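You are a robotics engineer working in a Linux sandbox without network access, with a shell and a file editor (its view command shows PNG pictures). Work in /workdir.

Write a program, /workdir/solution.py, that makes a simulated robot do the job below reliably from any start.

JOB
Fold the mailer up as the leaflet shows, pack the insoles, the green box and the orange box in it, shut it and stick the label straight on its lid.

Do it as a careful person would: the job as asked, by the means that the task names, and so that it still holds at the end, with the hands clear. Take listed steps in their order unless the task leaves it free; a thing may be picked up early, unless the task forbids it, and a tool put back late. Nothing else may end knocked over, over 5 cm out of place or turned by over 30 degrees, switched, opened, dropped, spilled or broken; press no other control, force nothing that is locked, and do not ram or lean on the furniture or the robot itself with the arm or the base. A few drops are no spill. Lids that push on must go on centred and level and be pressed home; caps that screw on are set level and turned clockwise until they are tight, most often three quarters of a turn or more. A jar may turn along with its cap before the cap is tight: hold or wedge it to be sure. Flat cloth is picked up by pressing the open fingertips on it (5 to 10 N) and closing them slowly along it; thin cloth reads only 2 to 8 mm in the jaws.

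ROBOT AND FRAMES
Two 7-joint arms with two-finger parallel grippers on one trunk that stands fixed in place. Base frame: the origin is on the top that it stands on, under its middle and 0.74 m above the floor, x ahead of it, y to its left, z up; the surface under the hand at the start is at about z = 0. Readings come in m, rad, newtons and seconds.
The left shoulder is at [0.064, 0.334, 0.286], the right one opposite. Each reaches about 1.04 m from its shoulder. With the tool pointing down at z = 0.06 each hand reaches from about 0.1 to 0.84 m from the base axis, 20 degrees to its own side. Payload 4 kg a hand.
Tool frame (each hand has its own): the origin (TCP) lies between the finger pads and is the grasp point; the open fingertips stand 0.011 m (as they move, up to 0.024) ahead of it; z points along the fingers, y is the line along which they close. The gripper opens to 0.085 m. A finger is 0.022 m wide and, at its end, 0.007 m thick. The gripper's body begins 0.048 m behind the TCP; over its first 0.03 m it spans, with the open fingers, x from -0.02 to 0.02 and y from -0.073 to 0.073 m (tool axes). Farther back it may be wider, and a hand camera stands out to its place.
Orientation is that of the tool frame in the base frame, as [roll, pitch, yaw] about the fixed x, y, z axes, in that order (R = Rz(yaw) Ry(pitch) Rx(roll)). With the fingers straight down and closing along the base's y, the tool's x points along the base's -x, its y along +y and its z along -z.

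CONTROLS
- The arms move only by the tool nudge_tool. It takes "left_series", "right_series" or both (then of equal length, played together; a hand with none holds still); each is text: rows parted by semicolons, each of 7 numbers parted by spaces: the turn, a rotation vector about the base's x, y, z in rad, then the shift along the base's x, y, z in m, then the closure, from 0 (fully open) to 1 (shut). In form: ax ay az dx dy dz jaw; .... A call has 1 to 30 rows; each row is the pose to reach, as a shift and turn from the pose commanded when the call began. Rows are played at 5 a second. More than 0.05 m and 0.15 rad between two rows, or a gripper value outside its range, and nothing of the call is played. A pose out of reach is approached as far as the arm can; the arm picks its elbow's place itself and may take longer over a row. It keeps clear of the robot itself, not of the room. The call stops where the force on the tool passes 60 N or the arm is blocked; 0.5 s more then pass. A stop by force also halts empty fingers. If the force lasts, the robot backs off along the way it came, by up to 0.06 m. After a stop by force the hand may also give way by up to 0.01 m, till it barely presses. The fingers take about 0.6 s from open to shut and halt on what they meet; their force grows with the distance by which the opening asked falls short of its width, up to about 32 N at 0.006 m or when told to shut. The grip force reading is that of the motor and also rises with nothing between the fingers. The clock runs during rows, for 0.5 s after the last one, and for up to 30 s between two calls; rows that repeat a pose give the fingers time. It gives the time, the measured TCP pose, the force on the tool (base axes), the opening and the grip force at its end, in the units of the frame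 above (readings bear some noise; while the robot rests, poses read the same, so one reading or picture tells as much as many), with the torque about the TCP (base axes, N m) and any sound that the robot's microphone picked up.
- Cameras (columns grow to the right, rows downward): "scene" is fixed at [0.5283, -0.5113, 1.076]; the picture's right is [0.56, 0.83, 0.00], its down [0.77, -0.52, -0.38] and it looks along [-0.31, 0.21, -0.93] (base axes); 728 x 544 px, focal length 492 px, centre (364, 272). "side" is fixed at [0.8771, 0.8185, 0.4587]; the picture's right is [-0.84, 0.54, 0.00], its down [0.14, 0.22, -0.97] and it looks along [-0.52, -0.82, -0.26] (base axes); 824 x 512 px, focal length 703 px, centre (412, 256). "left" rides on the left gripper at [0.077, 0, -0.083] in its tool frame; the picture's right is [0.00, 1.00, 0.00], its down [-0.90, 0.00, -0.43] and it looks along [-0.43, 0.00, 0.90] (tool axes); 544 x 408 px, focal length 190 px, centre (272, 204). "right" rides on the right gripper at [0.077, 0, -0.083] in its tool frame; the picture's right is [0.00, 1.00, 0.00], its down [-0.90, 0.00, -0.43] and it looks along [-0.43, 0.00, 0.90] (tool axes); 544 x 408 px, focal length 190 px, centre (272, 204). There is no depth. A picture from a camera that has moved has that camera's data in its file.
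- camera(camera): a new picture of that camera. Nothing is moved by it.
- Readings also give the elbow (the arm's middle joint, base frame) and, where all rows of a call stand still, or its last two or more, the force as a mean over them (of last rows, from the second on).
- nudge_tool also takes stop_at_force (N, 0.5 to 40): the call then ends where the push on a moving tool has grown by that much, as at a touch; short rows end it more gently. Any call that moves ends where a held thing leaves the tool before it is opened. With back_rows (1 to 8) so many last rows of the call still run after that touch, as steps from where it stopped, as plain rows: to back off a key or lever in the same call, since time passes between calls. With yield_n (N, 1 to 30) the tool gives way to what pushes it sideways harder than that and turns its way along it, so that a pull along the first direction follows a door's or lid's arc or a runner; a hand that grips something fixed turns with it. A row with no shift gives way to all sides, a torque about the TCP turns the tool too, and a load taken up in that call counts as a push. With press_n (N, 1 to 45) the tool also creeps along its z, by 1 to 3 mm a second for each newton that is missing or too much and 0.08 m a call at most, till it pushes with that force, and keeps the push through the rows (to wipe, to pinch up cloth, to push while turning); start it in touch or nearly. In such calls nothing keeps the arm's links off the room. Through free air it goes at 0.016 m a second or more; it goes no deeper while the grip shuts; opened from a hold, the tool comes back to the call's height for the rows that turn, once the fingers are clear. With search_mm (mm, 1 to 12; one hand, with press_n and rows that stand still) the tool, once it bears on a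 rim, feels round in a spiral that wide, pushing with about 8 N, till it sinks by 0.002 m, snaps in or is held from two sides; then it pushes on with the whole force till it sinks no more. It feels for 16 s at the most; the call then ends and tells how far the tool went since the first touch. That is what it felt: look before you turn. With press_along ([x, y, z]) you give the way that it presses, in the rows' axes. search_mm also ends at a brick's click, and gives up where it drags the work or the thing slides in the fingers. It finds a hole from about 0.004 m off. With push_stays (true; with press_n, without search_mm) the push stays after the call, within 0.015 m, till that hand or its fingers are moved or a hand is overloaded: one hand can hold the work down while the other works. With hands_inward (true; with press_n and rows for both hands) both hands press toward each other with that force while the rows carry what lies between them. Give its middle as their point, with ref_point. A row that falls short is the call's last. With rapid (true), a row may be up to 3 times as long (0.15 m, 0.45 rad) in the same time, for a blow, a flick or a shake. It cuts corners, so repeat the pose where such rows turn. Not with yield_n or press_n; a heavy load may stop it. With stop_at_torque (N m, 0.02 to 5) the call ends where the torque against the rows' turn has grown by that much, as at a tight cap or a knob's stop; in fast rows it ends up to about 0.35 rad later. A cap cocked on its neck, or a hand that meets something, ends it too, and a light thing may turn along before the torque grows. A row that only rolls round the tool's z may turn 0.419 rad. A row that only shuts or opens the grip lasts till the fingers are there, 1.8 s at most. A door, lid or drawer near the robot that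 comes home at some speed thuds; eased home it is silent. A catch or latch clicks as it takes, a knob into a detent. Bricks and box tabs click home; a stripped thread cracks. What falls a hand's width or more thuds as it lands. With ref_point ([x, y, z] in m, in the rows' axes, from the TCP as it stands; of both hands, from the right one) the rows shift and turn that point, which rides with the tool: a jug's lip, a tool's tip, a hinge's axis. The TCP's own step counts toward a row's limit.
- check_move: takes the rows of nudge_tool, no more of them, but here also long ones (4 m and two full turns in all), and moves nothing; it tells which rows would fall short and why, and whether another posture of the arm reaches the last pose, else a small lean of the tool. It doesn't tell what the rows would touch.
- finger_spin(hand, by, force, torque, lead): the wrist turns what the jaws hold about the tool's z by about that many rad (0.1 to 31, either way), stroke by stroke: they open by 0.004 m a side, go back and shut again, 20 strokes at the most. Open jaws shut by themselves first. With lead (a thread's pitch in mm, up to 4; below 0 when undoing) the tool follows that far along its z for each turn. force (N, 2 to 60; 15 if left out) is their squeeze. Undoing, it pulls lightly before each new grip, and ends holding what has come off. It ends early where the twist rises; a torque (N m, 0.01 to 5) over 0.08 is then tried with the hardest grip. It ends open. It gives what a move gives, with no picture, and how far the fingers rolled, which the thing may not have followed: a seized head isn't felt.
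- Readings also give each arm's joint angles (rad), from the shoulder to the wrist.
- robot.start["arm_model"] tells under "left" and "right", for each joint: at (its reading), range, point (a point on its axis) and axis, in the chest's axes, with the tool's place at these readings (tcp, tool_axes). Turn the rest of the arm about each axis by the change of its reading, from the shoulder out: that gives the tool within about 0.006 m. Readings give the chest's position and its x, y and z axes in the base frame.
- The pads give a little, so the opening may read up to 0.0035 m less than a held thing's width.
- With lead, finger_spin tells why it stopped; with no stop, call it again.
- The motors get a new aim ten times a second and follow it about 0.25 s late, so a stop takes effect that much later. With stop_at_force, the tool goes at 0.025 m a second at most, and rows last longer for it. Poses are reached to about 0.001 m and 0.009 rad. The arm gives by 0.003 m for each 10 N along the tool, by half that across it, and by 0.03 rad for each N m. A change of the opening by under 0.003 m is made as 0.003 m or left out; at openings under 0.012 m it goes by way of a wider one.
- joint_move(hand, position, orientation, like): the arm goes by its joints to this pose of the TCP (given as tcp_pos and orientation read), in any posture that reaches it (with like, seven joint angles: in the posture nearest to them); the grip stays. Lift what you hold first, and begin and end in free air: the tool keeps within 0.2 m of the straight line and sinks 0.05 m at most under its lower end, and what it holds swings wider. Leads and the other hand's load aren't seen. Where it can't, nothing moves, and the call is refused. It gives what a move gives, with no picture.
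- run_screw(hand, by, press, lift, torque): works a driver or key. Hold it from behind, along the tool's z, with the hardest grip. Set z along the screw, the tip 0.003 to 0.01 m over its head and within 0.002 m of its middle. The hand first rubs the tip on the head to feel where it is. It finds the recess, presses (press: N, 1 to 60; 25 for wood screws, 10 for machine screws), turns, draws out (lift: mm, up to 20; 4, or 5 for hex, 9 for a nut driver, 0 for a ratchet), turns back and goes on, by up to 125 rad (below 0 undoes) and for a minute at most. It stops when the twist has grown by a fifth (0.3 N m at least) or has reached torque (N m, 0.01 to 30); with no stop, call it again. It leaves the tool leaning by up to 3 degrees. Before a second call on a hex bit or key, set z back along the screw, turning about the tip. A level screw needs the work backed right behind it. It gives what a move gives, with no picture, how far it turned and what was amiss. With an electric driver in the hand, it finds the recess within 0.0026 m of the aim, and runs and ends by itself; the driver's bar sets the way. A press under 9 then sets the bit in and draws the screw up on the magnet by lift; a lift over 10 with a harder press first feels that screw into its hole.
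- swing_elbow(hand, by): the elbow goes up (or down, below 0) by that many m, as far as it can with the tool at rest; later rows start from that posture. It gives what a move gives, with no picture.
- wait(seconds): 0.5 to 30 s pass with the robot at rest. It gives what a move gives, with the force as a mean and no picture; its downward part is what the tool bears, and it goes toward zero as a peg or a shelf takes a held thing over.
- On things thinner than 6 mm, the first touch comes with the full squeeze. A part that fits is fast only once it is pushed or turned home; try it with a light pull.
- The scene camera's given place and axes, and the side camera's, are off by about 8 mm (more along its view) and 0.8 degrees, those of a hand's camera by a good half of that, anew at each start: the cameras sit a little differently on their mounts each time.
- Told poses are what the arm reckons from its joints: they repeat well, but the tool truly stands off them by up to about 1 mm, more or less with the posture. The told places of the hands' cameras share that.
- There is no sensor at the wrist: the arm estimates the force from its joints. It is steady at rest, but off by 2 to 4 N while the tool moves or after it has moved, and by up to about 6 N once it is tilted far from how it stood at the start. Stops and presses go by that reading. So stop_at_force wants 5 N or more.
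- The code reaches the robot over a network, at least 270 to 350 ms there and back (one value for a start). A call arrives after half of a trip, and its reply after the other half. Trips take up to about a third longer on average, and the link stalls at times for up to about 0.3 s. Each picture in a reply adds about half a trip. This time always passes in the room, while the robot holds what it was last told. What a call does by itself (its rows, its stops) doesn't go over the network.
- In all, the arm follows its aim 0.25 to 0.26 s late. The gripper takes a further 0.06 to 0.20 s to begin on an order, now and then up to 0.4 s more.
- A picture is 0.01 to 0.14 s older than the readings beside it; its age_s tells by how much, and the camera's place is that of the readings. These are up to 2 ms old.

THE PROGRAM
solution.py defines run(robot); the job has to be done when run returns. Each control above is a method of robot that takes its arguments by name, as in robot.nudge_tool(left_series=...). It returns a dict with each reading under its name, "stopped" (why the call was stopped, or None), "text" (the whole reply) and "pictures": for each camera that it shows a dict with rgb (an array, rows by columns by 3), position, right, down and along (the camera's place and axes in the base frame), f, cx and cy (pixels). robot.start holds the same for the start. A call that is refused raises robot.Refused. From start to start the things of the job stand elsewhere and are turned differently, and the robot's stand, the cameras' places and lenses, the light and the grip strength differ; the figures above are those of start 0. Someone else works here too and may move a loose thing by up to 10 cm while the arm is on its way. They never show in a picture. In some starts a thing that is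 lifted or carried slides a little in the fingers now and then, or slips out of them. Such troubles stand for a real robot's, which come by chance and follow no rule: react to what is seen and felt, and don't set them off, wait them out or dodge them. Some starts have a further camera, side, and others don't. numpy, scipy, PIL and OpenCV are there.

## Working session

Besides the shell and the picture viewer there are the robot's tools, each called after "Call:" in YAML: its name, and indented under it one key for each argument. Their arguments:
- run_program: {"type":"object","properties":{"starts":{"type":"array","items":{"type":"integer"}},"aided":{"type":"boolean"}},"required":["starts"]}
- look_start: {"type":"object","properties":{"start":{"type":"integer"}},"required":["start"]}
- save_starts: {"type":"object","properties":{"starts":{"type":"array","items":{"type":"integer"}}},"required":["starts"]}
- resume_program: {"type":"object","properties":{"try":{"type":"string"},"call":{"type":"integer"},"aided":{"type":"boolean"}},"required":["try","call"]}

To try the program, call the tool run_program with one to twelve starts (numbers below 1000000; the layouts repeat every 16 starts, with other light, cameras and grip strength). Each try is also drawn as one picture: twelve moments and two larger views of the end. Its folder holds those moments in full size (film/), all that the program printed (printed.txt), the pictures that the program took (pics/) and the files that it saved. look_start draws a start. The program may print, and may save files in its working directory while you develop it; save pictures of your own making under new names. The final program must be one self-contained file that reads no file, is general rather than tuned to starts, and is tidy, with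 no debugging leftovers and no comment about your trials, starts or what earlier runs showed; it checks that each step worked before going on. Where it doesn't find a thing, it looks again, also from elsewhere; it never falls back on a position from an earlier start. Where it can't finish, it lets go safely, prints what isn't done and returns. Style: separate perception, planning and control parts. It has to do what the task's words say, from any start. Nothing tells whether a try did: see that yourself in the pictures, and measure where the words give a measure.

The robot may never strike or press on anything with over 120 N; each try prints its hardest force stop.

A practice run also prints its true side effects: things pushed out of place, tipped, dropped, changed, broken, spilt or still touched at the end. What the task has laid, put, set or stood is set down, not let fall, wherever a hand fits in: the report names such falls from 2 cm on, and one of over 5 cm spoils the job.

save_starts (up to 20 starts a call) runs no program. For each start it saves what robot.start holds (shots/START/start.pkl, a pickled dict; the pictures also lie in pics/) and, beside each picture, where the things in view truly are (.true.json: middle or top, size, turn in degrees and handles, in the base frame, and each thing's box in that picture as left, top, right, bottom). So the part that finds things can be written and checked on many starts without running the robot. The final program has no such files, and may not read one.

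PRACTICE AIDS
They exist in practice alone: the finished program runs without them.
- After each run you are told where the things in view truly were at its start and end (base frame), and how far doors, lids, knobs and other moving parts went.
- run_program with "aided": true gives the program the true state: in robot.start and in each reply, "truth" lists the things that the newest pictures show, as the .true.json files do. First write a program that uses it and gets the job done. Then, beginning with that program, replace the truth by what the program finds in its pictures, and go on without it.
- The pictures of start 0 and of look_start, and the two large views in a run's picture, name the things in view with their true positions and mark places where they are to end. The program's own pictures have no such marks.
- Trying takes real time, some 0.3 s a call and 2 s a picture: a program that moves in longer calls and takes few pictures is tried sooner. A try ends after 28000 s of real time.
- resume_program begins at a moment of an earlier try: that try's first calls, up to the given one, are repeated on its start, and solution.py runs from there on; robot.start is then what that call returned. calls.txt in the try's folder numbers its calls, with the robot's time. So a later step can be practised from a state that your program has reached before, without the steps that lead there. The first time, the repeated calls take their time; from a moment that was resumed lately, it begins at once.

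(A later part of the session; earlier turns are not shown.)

View /workdir/v/a.png

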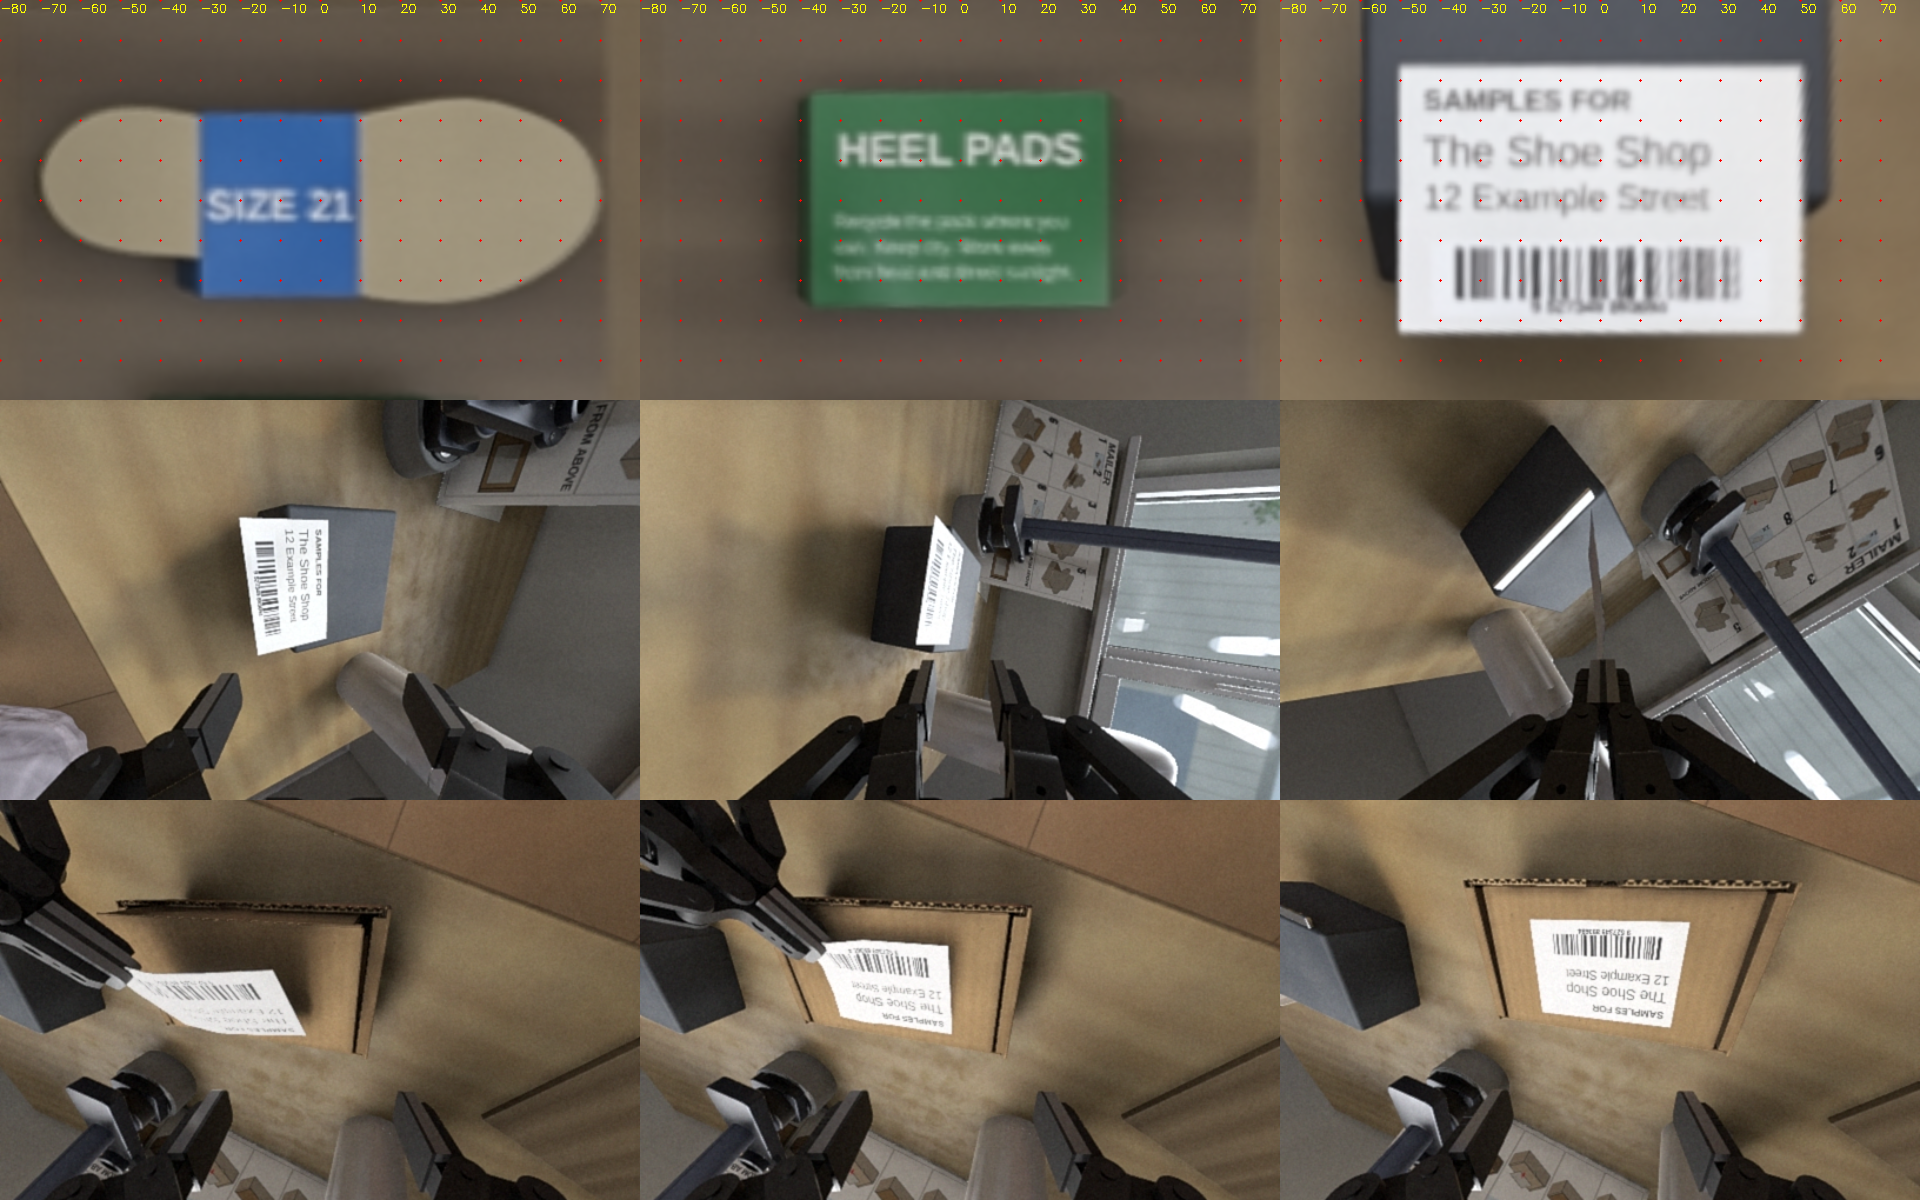

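```bash
cd /workdir && wc -l src/*.py dev/*.py && cat src/a_geom.py src/b_model.py
```

```text
   160 src/a_geom.py
    91 src/b_model.py
   182 src/c_edges.py
    29 src/d_mount.py
    93 src/e_card.py
   168 src/k_kin.py
   388 src/m_plans.py
   104 src/p_rig.py
   295 src/s_job.py
    18 dev/b.py
    21 dev/cal.py
    39 dev/ds.py
    23 dev/e1.py
    32 dev/e2.py
    14 dev/e3.py
    22 dev/e4.py
    27 dev/e5.py
     9 dev/ed.py
    24 dev/grip.py
    19 dev/kin.py
    22 dev/lay.py
    28 dev/lg.py
    76 dev/lib0.py
    83 dev/lib1.py
    90 dev/lib2.py
    88 dev/mock.py
     1 dev/model.py
    14 dev/mont.py
     8 dev/ov.py
    18 dev/pl.py
    25 dev/pl2.py
    28 dev/res.py
    26 dev/stub.py
    19 dev/t.py
     7 dev/tm.py
    24 dev/tt.py
    12 dev/vis.py
    14 dev/x0.py
    28 dev/x1.py
   150 dev/x2.py
   107 dev/x3.py
    22 dev/x4.py
  2648 total
"""Folds the mailer, packs the goods in it, shuts it and sticks the label on its lid.

The parts: geometry, models of the things, perception, planning, control.
Lengths are in metres and angles in radians, except in mm(), at(), leaning() and the fold angles,
which take millimetres and degrees.
"""
import copy
import itertools
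import re
from collections import namedtuple
from types import SimpleNamespace

import cv2
import numpy as np
from scipy import ndimage, optimize
from scipy.spatial.transform import Rotation

# ======================================================================================================
# Geometry
# ======================================================================================================

HANDS = ("left", "right")
HAND_AT = {1: "left", -1: "right"}
X, Y, Z = np.eye(3)
rad, deg = np.radians, np.degrees


class Trouble(Exception):
    """A step did not work."""


def vec(*values):
    return np.array(values, float)


def mm(*values):
    return vec(*values) / 1000


def norm(v):
    return np.linalg.norm(v, axis=-1)


def unit(v):
    return v / np.maximum(norm(v), 1e-12)[..., None]


def wrap(angle, period=2 * np.pi):
    return (angle + period / 2) % period - period / 2


def swung(start, toward, degrees):
    """A direction turned from one unit vector toward another that is square to it."""
    return start * np.cos(rad(degrees)) + toward * np.sin(rad(degrees))


def turn(axis, angle):
    """The matrix of a turn about a unit axis."""
    x, y, z = axis
    k = np.array([[0, -z, y], [z, 0, -x], [-y, x, 0]])
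    return np.eye(3) + np.sin(angle) * k + (1 - np.cos(angle)) * k @ k


def turn_by(vector):
    return turn(unit(vector), norm(vector))


def turn_between(start, end):
    return Rotation.from_matrix(end @ start.T).as_rotvec()


class Place:
    """Where a thing lies on the bench: its middle and its turn about the vertical."""

    def __init__(self, x, y, yaw):
        self.origin = vec(x, y, 0)
        self.yaw = wrap(yaw)
        self.axes = turn(Z, yaw)

    def to_base(self, points):
        return points @ self.axes.T + self.origin

    def to_own(self, points):
        return (points - self.origin) @ self.axes

    def moved(self, x, y, yaw):
        """The place after a shift along its own axes and a turn."""
        return Place(*self.to_base(vec(x, y, 0))[:2], self.yaw + yaw)

    def distance(self, other):
        """About how far the points of a hand-sized thing lie apart at the two places."""
        return norm(self.origin - other.origin) + 0.1 * abs(wrap(self.yaw - other.yaw))

    def carry(self, poses):
        """Poses that are given in the thing's own frame, in the base frame; numbers among them stay."""
        return [Pose(self.to_base(p.tip), self.axes @ p.axes, p.gap) if isinstance(p, Pose) else p for p in poses]

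    def own_pose(self, pose):
        return Pose(self.to_own(pose.tip), self.axes.T @ pose.axes, pose.gap)


def finger_reach(gap):
    """How far the fingertips stand ahead of the TCP: they swing on links."""
    return np.sqrt(0.0575 ** 2 - (max(gap, 0) / 2 - 0.0057) ** 2) - 0.0332


class Pose:
    """A hand: the point between its fingertips, its tool axes (columns) and its opening."""

    def __init__(self, tip, axes, gap=0.0):
        self.tip, self.axes, self.gap = tip, axes, gap

    @classmethod
    def from_tcp(cls, tcp, axes, gap):
        return cls(tcp + axes[:, 2] * finger_reach(gap), axes, gap)

    @property
    def tcp(self):
        return self.tip - self.axes[:, 2] * finger_reach(self.gap)

    def shifted(self, by):
        return Pose(self.tip + by, self.axes, self.gap)

    def backed(self, distance):
        return self.shifted(-distance * self.axes[:, 2])

    def at_height(self, z):
        return self.shifted((z - self.tip[2]) * Z)

    def opened(self, gap):
        """Another opening, with the fingertips kept at their depth."""
        return Pose(self.tip, self.axes, gap)

    def squeezing(self):
        """Told to shut on something as wide as the opening, so that the hand stays where it is."""
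        return Pose.from_tcp(self.tcp, self.axes, 0)

    def turned(self, rotation, pivot):
        return Pose(pivot + rotation @ (self.tip - pivot), rotation @ self.axes, self.gap)

    def toward(self, end, share):
        swing = turn_by(share * turn_between(self.axes, end.axes))
        return Pose(self.tip + share * (end.tip - self.tip), swing @ self.axes,
                    self.gap + share * (end.gap - self.gap))


def at(x, y, z, axes, gap=0):
    return Pose(mm(x, y, z), axes, gap / 1000)


def pointing(fingers, camera):
    """Tool axes with the fingers along a direction and the camera on the given side."""
    z = unit(fingers)
    x = unit(camera - z * (camera @ z))
    return np.column_stack([x, np.cross(z, x), z])


def leaning(toward_x, toward_y, camera=-Y):
    """Tool axes with the fingers down and the wrist leaning by so many degrees toward x and y."""
    return pointing(-vec(np.tan(rad(toward_x)), np.tan(rad(toward_y)), 1), camera)


# ======================================================================================================
# Models of the things
# ======================================================================================================

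FULL_GAP = 0.085
PAD = mm(11, 7.5)  # half the width of a fingertip, and its thickness
CARD = 0.003
RIM = 0.0635  # the height of the folded mailer

# The mailer's own frame: the origin lies under the middle of its floor, y points to the lid, x to side 1.
# A panel hangs on its parent by a crease; hinge is that crease's point nearest to the origin.
# All in mm on the flat blank.
Panel = namedtuple("Panel", "parent hinge outline")


def both_sides(*half):
    return [(-x, y) for x, y in half[::-1]] + list(half)


def both_ends(*half):
    return [(x, -y) for x, y in half] + list(half[::-1])


def mailer_panels():
    panels = {
        "floor": Panel(None, (0, 0), both_sides((93, -49), (93, 49))),
        "front": Panel("floor", (0, -49), both_sides((4, -100), (9, -104), (10.5, -110), (90, -110), (90, -49))),
        "back": Panel("floor", (0, 49), both_sides((90, 110), (90, 49))),
        "lid": Panel("back", (0, 110), both_sides((82.5, 205), (82.5, 110))),
        "tuck": Panel("lid", (0, 205), both_sides((57, 259), (71, 253), (77, 239), (77, 205))),
    }
    ear = [(90, 52.5), (130.5, 52.5), (134.5, 56.5), (134.5, 91.5), (109, 107), (90, 107)]
    for side in (1, -1):
        for name, parent, hinge, outline in (
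                ("front ear", "front", 90, [(x, -y) for x, y in ear]),
                ("back ear", "back", 90, ear),
                ("wing", "lid", 82.5, [(82.5, 112), (100, 118), (118, 131), (133.5, 152), (133.5, 180), (82.5, 198)]),
                ("outer", "floor", 93, both_ends((93, 50), (154, 50))),
                ("top", ("outer", side), 154, both_ends((154, 46.5), (161, 46.5))),
                ("inner", ("top", side), 161, both_ends((161, 46.5), (220, 44), (220, 9.5), (222, 9.5)))):
            panels[name, side] = Panel(parent, (side * hinge, 0), [(side * x, y) for x, y in outline])
    return panels


PANELS = mailer_panels()
SLOTS = [both_ends((side * 84, 11), (side * 88.5, 11)) for side in (1, -1)]


def folded(folds):
    """For each panel its turn and shift from the flat blank, with the creases bent by the given degrees."""
    frames = {}
    for name, panel in PANELS.items():
        axes, shift = frames[name] = frames.get(panel.parent, (np.eye(3), np.zeros(3)))
        if folds.get(name):
            x, y = panel.hinge
            bent = axes @ turn((np.sign(y), -np.sign(x), 0), rad(folds[name]))
            frames[name] = bent, shift + (axes - bent) @ (x / 1000, y / 1000, CARD / 2)
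    return frames


def panel_corners(folds):
    """For each panel its corners, halfway through the card, in the mailer's frame."""
    frames = folded(folds)
    return {name: np.array([mm(x, y, 0) + CARD / 2 * Z for x, y in panel.outline]) @ frames[name][0].T + frames[name][1]
            for name, panel in PANELS.items()}


# grip: where along its length the thing is taken; free: the opening that lets it go.
Goods = namedtuple("Goods", "name length width grip free")
GOODS = (Goods("insoles", 0.139, 0.050, -0.018, 0.051),
         Goods("green box", 0.075, 0.054, 0.0, 0.059),
         Goods("orange box", 0.070, 0.046, 0.0, 0.052))
GOODS_HEIGHT = 0.016
BOARD = 0.009

# The label's own frame: x along its length, y toward its feeder.
LABEL = mm(100, 66)
FEEDER_HEIGHT = 0.0755


def hand_balls(pose):
    """Balls (x, y, z, radius) that together cover a hand and its wrist."""
    half = 1000 * pose.gap / 2
    balls = [(0, side * y, -back, radius) for side in (1, -1)
             for y, back, radius in ((half + 2, 10, 12), (half + 8, 30, 15), (half + 12, 52, 23), (45, 88, 26))]
    balls += [(0, 0, -back, 46) for back in (110, 150, 200, 250, 300, 335)]
    balls += [(-30, 0, -130, 28), (75, 0, -128, 30), (55, 0, -185, 45)]
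    balls = np.array(balls) / 1000
    return np.column_stack([balls[:, :3] @ pose.axes.T + pose.tip, balls[:, 3]])
```

```bash
cd /workdir && cat src/c_edges.py src/d_mount.py src/e_card.py
```

```text
# ======================================================================================================
# Perception: fitting the edges of a model to pictures
# ======================================================================================================
# A model's edges are cut into pieces. A piece is four points: its two ends, a point a little outside of
# its middle, and its middle moved to one face of the card (the middle itself on an edge without depth).
# A model is a function from its parameters to an array of pieces.

PROFILE_STEP = 0.5  # pixels
PROFILE_MARGIN = 7


class View:
    """A picture and its camera; the columns of axes are the picture's right, its down and the line of sight."""

    def __init__(self, picture, position=None, axes=None, balls=()):
        self.rgb = np.asarray(picture["rgb"], np.float32)
        self.focal, self.centre = picture["f"], vec(picture["cx"], picture["cy"]) - 0.5
        self.position = vec(*picture["position"]) if position is None else position
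        self.axes = np.transpose([picture[name] for name in ("right", "down", "along")]) if axes is None else axes
        self.balls = np.reshape(balls, (-1, 4))

    def project(self, points):
        seen = (points - self.position) @ self.axes
        return self.centre + self.focal * seen[..., :2] / np.maximum(seen[..., 2:], 1e-4)

    def colours(self, pixels):
        """The colours at a grid of pixels."""
        pixels = np.clip(pixels, -9999, 9999).astype(np.float32)
        return cv2.remap(self.rgb, pixels, None, cv2.INTER_LINEAR, borderMode=cv2.BORDER_REPLICATE)

    def shows(self, points):
        """Which points are inside the picture and not behind a hand."""
        pixels = self.project(points)
        inside = np.all((pixels > 1) & (pixels < vec(*self.rgb.shape[1::-1]) - 2), axis=-1)
        rays, balls = points - self.position, self.balls[:, :3] - self.position
        along = unit(rays) @ balls.T
        behind = (norm(balls) ** 2 - along ** 2 < self.balls[:, 3] ** 2) & (0 < along) & (along < norm(rays)[..., None])
        return inside & ~behind.any(axis=-1)


def brightness(rgb):
    return np.log(rgb.mean(axis=-1) + 6)


def redness(rgb):
    """A tint that is higher on the card than on the bench, in the light and in the shade."""
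    return np.log(rgb + 4) @ np.float32([1, -1.4, 0.4])


def outline_pieces(corners, depth=0.0, longest=0.016):
    """The pieces round a level polygon, which lies halfway through something of the given depth."""
    ahead = np.roll(corners, -1, axis=0)
    up = Z * np.sign(np.cross(corners, ahead)[:, 2].sum())
    pieces = []
    for start, end in zip(corners, ahead):
        stops = np.linspace(start, end, int(np.ceil(norm(end - start) / longest)) + 1)
        for a, b in itertools.pairwise(stops):
            middle = (a + b) / 2
            pieces.append([a, b, middle + 0.001 * np.cross(unit(b - a), up), middle + depth / 2 * Z])
    return np.array(pieces)


def step_in(tones, blur, floor):
    """How clearly a tone steps up at each place along some profiles, from -1 to 1.
    Slopes, such as soft shadows, do not count, and steps under floor count little."""
    blur /= PROFILE_STEP
    rise = ndimage.gaussian_filter1d(tones, blur, order=1, mode="nearest") * blur * np.sqrt(2 * np.pi)
    up, down = (ndimage.white_tophat(np.maximum(way, 0), size=(1, int(6 * blur) | 1)) for way in (rise, -rise))
    rise = up - down
    return rise / np.hypot(ndimage.maximum_filter1d(abs(rise), int(6 * blur) | 1), floor)


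class Profiles:
    """What some views show across the pieces of a model: for each piece and each shift of it, a score."""

    def __init__(self, fit, values, free, reach):
        pieces = fit.model(values)
        nudged = [fit.model(values + 0.01 * fit.spreads * (np.arange(len(values)) == k)) for k in free]
        middles = np.array([each[:, :2].mean(axis=1) for each in (pieces, *nudged)])
        shifts = np.arange(-reach - PROFILE_MARGIN, reach + PROFILE_MARGIN + PROFILE_STEP / 2, PROFILE_STEP)
        parts = []
        for view in fit.views:
            index = np.flatnonzero(view.shows(pieces[:, :2]).all(axis=1) & fit.unhidden(values, pieces, view))
            index = index[norm(np.diff(view.project(pieces[index, :2]), axis=1)[:, 0]) > 3]
            if len(index):
                colours, normals, widths, lengths = self.sample(view, pieces[index], shifts)
                pixels = view.project(middles[:, index])
                slopes = ((pixels[1:] - pixels[0]) * normals).sum(axis=-1).T / 0.01
                scale = view.focal / norm(middles[0, index] - view.position) / 1000
                parts.append((fit.evidence(colours, widths), slopes, scale,
                              np.sqrt(np.minimum(lengths / 20, 1)), index))
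        if not parts:
            parts = [(np.zeros((0, len(shifts))), np.zeros((0, len(free))), *np.zeros((3, 0), int))]
        # slopes: pixels for one spread of each free parameter; scale: pixels for a millimetre
        scores, self.slopes, self.scale, self.weights, self.index = map(np.concatenate, zip(*parts))
        inner = abs(shifts) <= reach
        self.shifts, self.scores = shifts[inner], scores[:, inner]

    @staticmethod
    def sample(view, pieces, shifts):
        """The mean colours along each piece, outward from the rim of the face that is seen;
        also, in the picture, that outward direction, the width of the cut face and the piece's length."""
        middle = pieces[:, :2].mean(axis=1)
        outward, up, eye = pieces[:, 2] - middle, pieces[:, 3] - middle, view.position - middle
        up = up * np.sign((up * eye).sum(axis=1, keepdims=True))
        cut_seen = (outward * eye).sum(axis=1, keepdims=True) > 0
        a, b, outside, under = view.project(np.array([pieces[:, 0], pieces[:, 1], middle + outward - up * cut_seen,
                                                      middle - 2 * up]) + up)
        normals = unit(b - a)[:, ::-1] * [1, -1]
        normals *= np.sign(((outside - a) * normals).sum(axis=1, keepdims=True))
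        across = shifts[:, None] * normals[:, None]
        colours = np.mean([view.colours(point[:, None] + across) for point in np.linspace(a, b, 12)[1:-1]], axis=0)
        return colours, normals, np.maximum(((under - a) * normals).sum(axis=1), 0), norm(b - a)

    def total(self, changes):
        """The score for each of some changes of the free parameters, counted in their spreads."""
        places = np.rint((changes @ self.slopes.T - self.shifts[0]) / PROFILE_STEP).astype(int)
        within = (places >= 0) & (places < len(self.shifts))
        return (self.scores[np.arange(len(self.scores)), places * within] * within) @ self.weights


class Fit:
    """Finds the parameters with which a model's edges lie on what the views show.
    expected and spreads tell what is known beforehand; a parameter without spread is fixed."""

    def __init__(self, views, model, evidence, expected, spreads, unhidden=lambda *_: True):
        self.views, self.model, self.evidence, self.unhidden = views, model, evidence, unhidden
        self.expected, self.spreads = vec(*expected), vec(*spreads)
        self.values, self.doubts = self.expected.copy(), self.spreads.copy()
        self.score = self.support = 0

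    def strain(self, values):
        return (values - self.expected) / np.maximum(self.spreads, 1e-9)

    def search(self, free, cells, steps, reach, span=2.5):
        """Tries a grid of values for some parameters, span spreads each way, and returns them best first.
        The pictures are read anew for each of so many cells; each cell is searched in so many steps."""
        def grid(count):
            return np.array(list(itertools.product((2 * np.arange(count) + 1) / count - 1, repeat=len(free))))

        changes, options = span / cells * grid(steps), []
        for cell in span * grid(cells):
            values = self.values.copy()
            values[free] += cell * self.spreads[free]
            scores = Profiles(self, values, free, reach).total(changes)
            scores = scores - 0.25 * norm(self.strain(values)[free] + changes) ** 2
            values[free] += changes[scores.argmax()] * self.spreads[free]
            options.append((scores.max(), values))
        options = [values for _, values in sorted(options, key=lambda option: -option[0])]
        self.values = options[0].copy()
        return options

    def begun_at(self, values):
        fit = copy.copy(self)
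        fit.values, fit.doubts = values.copy(), self.doubts.copy()
        return fit

    def refine(self, roughness=0.7, sharpness=1.0):
        """Draws each piece to the best edge near it, by least squares.
        roughness is the model's own error in mm; sharpness below 1 trusts the edges more."""
        free = np.flatnonzero(self.spreads)
        for windows in ((3, 2.5, 2, 1.5), (2, 1.5, 1.2), (1.5, 1.2, 1, 1)):
            seen, change = Profiles(self, self.values, free, 7), np.zeros(len(free))
            error = np.hypot(0.6, roughness * seen.scale)
            for window in windows:
                misses = seen.shifts - (seen.slopes @ change)[:, None]
                near = np.exp(-0.5 * (misses / (window * error[:, None])) ** 2)
                rated = seen.scores * near ** 0.2
                best = np.arange(len(misses)), rated.argmax(axis=1)
                summit = np.exp(12 * rated) * (abs(misses - misses[best][:, None]) < 1.1)
                sure = np.maximum(seen.scores[best], 0) * near[best]
                pull = seen.slopes.T * sure * seen.weights / (sharpness * error) ** 2
                stiffness = pull @ seen.slopes + np.eye(len(free))
                force = pull @ ((summit * misses).sum(axis=1) / summit.sum(axis=1))
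                change += np.linalg.solve(stiffness, force - self.strain(self.values)[free] - change)
            self.values[free] += change * self.spreads[free]
        self.doubts[free] = self.spreads[free] * np.sqrt(np.diag(np.linalg.inv(stiffness)))
        self.score = seen.total(change) - 0.25 * norm(self.strain(self.values)) ** 2
        self.support = sure @ seen.weights / (seen.weights.sum() + 2)
        self.seen, self.misses, self.sure = seen, misses[best], sure


# ======================================================================================================
# Perception: where the hand cameras sit
# ======================================================================================================

# Straight stretches of one half of the open gripper's outline, as its camera sees it: mm in the tool frame.
GRIPPER_OUTLINE = np.reshape([
    (14.1, -69.5, -58.4, 14.0, -71.8, -42.0), (9.2, -65.6, -34.9, 9.3, -59.6, -32.8),
    (9.0, -54.4, -21.7, 9.0, -54.3, -3.7), (11.7, -47.8, 6.9, 11.4, -41.9, 6.9),
    (9.1, -41.0, 7.4, -9.9, -42.3, 9.7), (-8.4, -41.6, 7.9, -8.4, -41.5, -23.7),
    (18.6, -29.5, -48.9, 18.6, -25.3, -53.9), (12.3, -13.2, -49.4, 12.2, -7.6, -49.4),
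    (12.4, -5.6, -50.0, 12.4, -0.3, -51.4), (19.2, -29.6, -66.5, 19.1, -38.2, -56.4),
    (-8.2, -59.8, -40.7, -10.0, -58.9, -56.8)], (-1, 2, 3)) / 1000


def find_mount(pictures, pose):
    """A hand camera's position and axes in the tool frame, from the open gripper in some of its pictures.
    The last picture was taken at the given pose."""
    told = View(pictures[-1])
    position, axes = (told.position - pose.tcp) @ pose.axes, pose.axes.T @ told.axes
    ends = np.concatenate([GRIPPER_OUTLINE, GRIPPER_OUTLINE[:, ::-1] * [1, -1, 1]])
    pieces = np.array([(a, b, (a + b) / 2 + 0.001 * unit(np.cross(b - a, a - position)), (a + b) / 2) for a, b in ends])
    fit = Fit([View(picture, position, axes) for picture in pictures],
              lambda values: (pieces - position - values[:3]) @ turn_by(values[3:]) + position,
              lambda colours, _: step_in(brightness(colours), 1.0, 0.25), np.zeros(6), [0.0065] * 3 + [0.005] * 3)
    fit.search([0, 1, 2], 3, 17, 45)
    fit.refine(roughness=0, sharpness=0.3)
    return (position + fit.values[:3], turn_by(fit.values[3:]) @ axes), fit.support


# ======================================================================================================
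# Perception: the mailer
# ======================================================================================================


def card_evidence(colours, widths):
    light, tint = step_in(brightness(colours), 0.8, 0.05), step_in(redness(colours), 1.8, 0.03)
    rows, places = np.arange(len(colours))[:, None], np.arange(colours.shape[1])

    def beyond(steps, pixels):
        return steps[rows, np.clip(places + np.rint(pixels[:, None] / PROFILE_STEP).astype(int), 0, places[-1])]

    half = np.where(widths > 0.5, np.maximum(widths, 2.2), 0) / 2
    rims = (abs(beyond(light, widths / 2 - half)) + abs(beyond(light, widths / 2 + half))) / 2
    return 0.8 * rims - 0.4 * beyond(tint, widths) - 0.12


class Card:
    """The mailer's edges, at any place and with any folds."""

    def __init__(self):
        self.names = list(PANELS)
        self.map = np.full((1200, 1200), 255, np.uint8)  # the panels of the blank, in half millimetres
        for k, panel in enumerate(PANELS.values()):
            cv2.fillPoly(self.map, [np.int32(2 * np.array(panel.outline) + 600)], k)
        pieces, owners = [], []
        for k, panel in enumerate(PANELS.values()):
            for piece in self.around(panel.outline):
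                beside = self.panel_at(piece[2])
                if beside == 255:
                    pieces.append(piece)
                    owners.append((k, k))
                elif self.names[beside] == panel.parent:
                    middle = piece[:2].mean(axis=0)
                    for height in (-0.002, 0.0025):
                        pieces.append(np.array([*piece[:2], middle + height / 2 * Z, middle]) + height * Z)
                        owners.append((k, beside))
        for piece in np.concatenate([self.around(slot) for slot in SLOTS]):
            piece[2] = piece[0] + piece[1] - piece[2]
            pieces.append(piece)
            owners.append((0, 0))
        self.flat, self.owners = np.array(pieces), np.array(owners, int).T

    @staticmethod
    def around(outline):
        return outline_pieces(np.array([mm(x, y, 0) + CARD / 2 * Z for x, y in outline]), CARD)

    def panel_at(self, points):
        x, y = np.moveaxis(np.clip(np.rint(2000 * points[..., :2]) + 600, 0, 1199).astype(int), -1, 0)
        return self.map[y, x]

    def frames(self, values):
        """The panels' turns and shifts in the base frame; values are the place and then the folds."""
        place = Place(*values[:3])
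        axes, shifts = map(np.array, zip(*folded(dict(zip(self.names[1:], values[3:]))).values()))
        return place.axes @ axes, place.to_base(shifts)

    def pieces(self, values):
        """A crease's two edges, outside and inside, lie halfway between where its two panels would take them."""
        axes, shifts = (part[self.owners].mean(axis=0) for part in self.frames(values))
        return self.flat @ axes.transpose(0, 2, 1) + shifts[:, None]

    def unhidden(self, values, pieces, view):
        axes, shifts = self.frames(values)
        middle = pieces[:, :2].mean(axis=1)
        up = pieces[:, 3] - middle
        rim = pieces[:, 2] + 1.2 * up * np.sign((up * (view.position - middle)).sum(axis=1, keepdims=True))
        points, eye = (rim - shifts[:, None]) @ axes, (view.position - shifts[:, None]) @ axes
        crease = self.owners[0] != self.owners[1]
        hidden = crease & (values[2 + self.owners[0]] < 40)
        for face in (0, CARD):
            share = (face - points[..., 2:]) / (eye - points + 1e-9)[..., 2:]
            met = self.panel_at(points + share * (eye - points)) == np.arange(len(axes))[:, None]
            met[self.owners[0], np.arange(len(pieces))] &= crease
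            hidden |= (met & (abs(share[..., 0] - 0.5) < 0.5)).any(axis=0)
        return ~hidden

    def fit(self, views, place, folds, fresh=(), widely=False):
        """Fits the mailer within about 12 mm of a place, or widely around it.
        The fresh folds may be far from the given angles."""
        names = self.names[1:]
        spreads = (0.045, 0.045, 0.25) if widely else (0.005, 0.005, 0.035)
        rough = Fit(views, self.pieces, card_evidence, [*place.origin[:2], place.yaw, *(folds.get(n, 0) for n in names)],
                    [*spreads, *(8 if name in fresh else 2.5 * (name in folds) for name in names)], self.unhidden)
        fits = [rough.begun_at(values) for values in rough.search([0, 1, 2], *((8, 13, 40) if widely else (2, 9, 24)))[:4]]
        for fit in fits:
            for k, name in enumerate(names, 3):
                if name in fresh:
                    fit.search([k], 5, 9, 20, span=3)
            fit.refine()
        return max(fits, key=lambda fit: fit.score)
```

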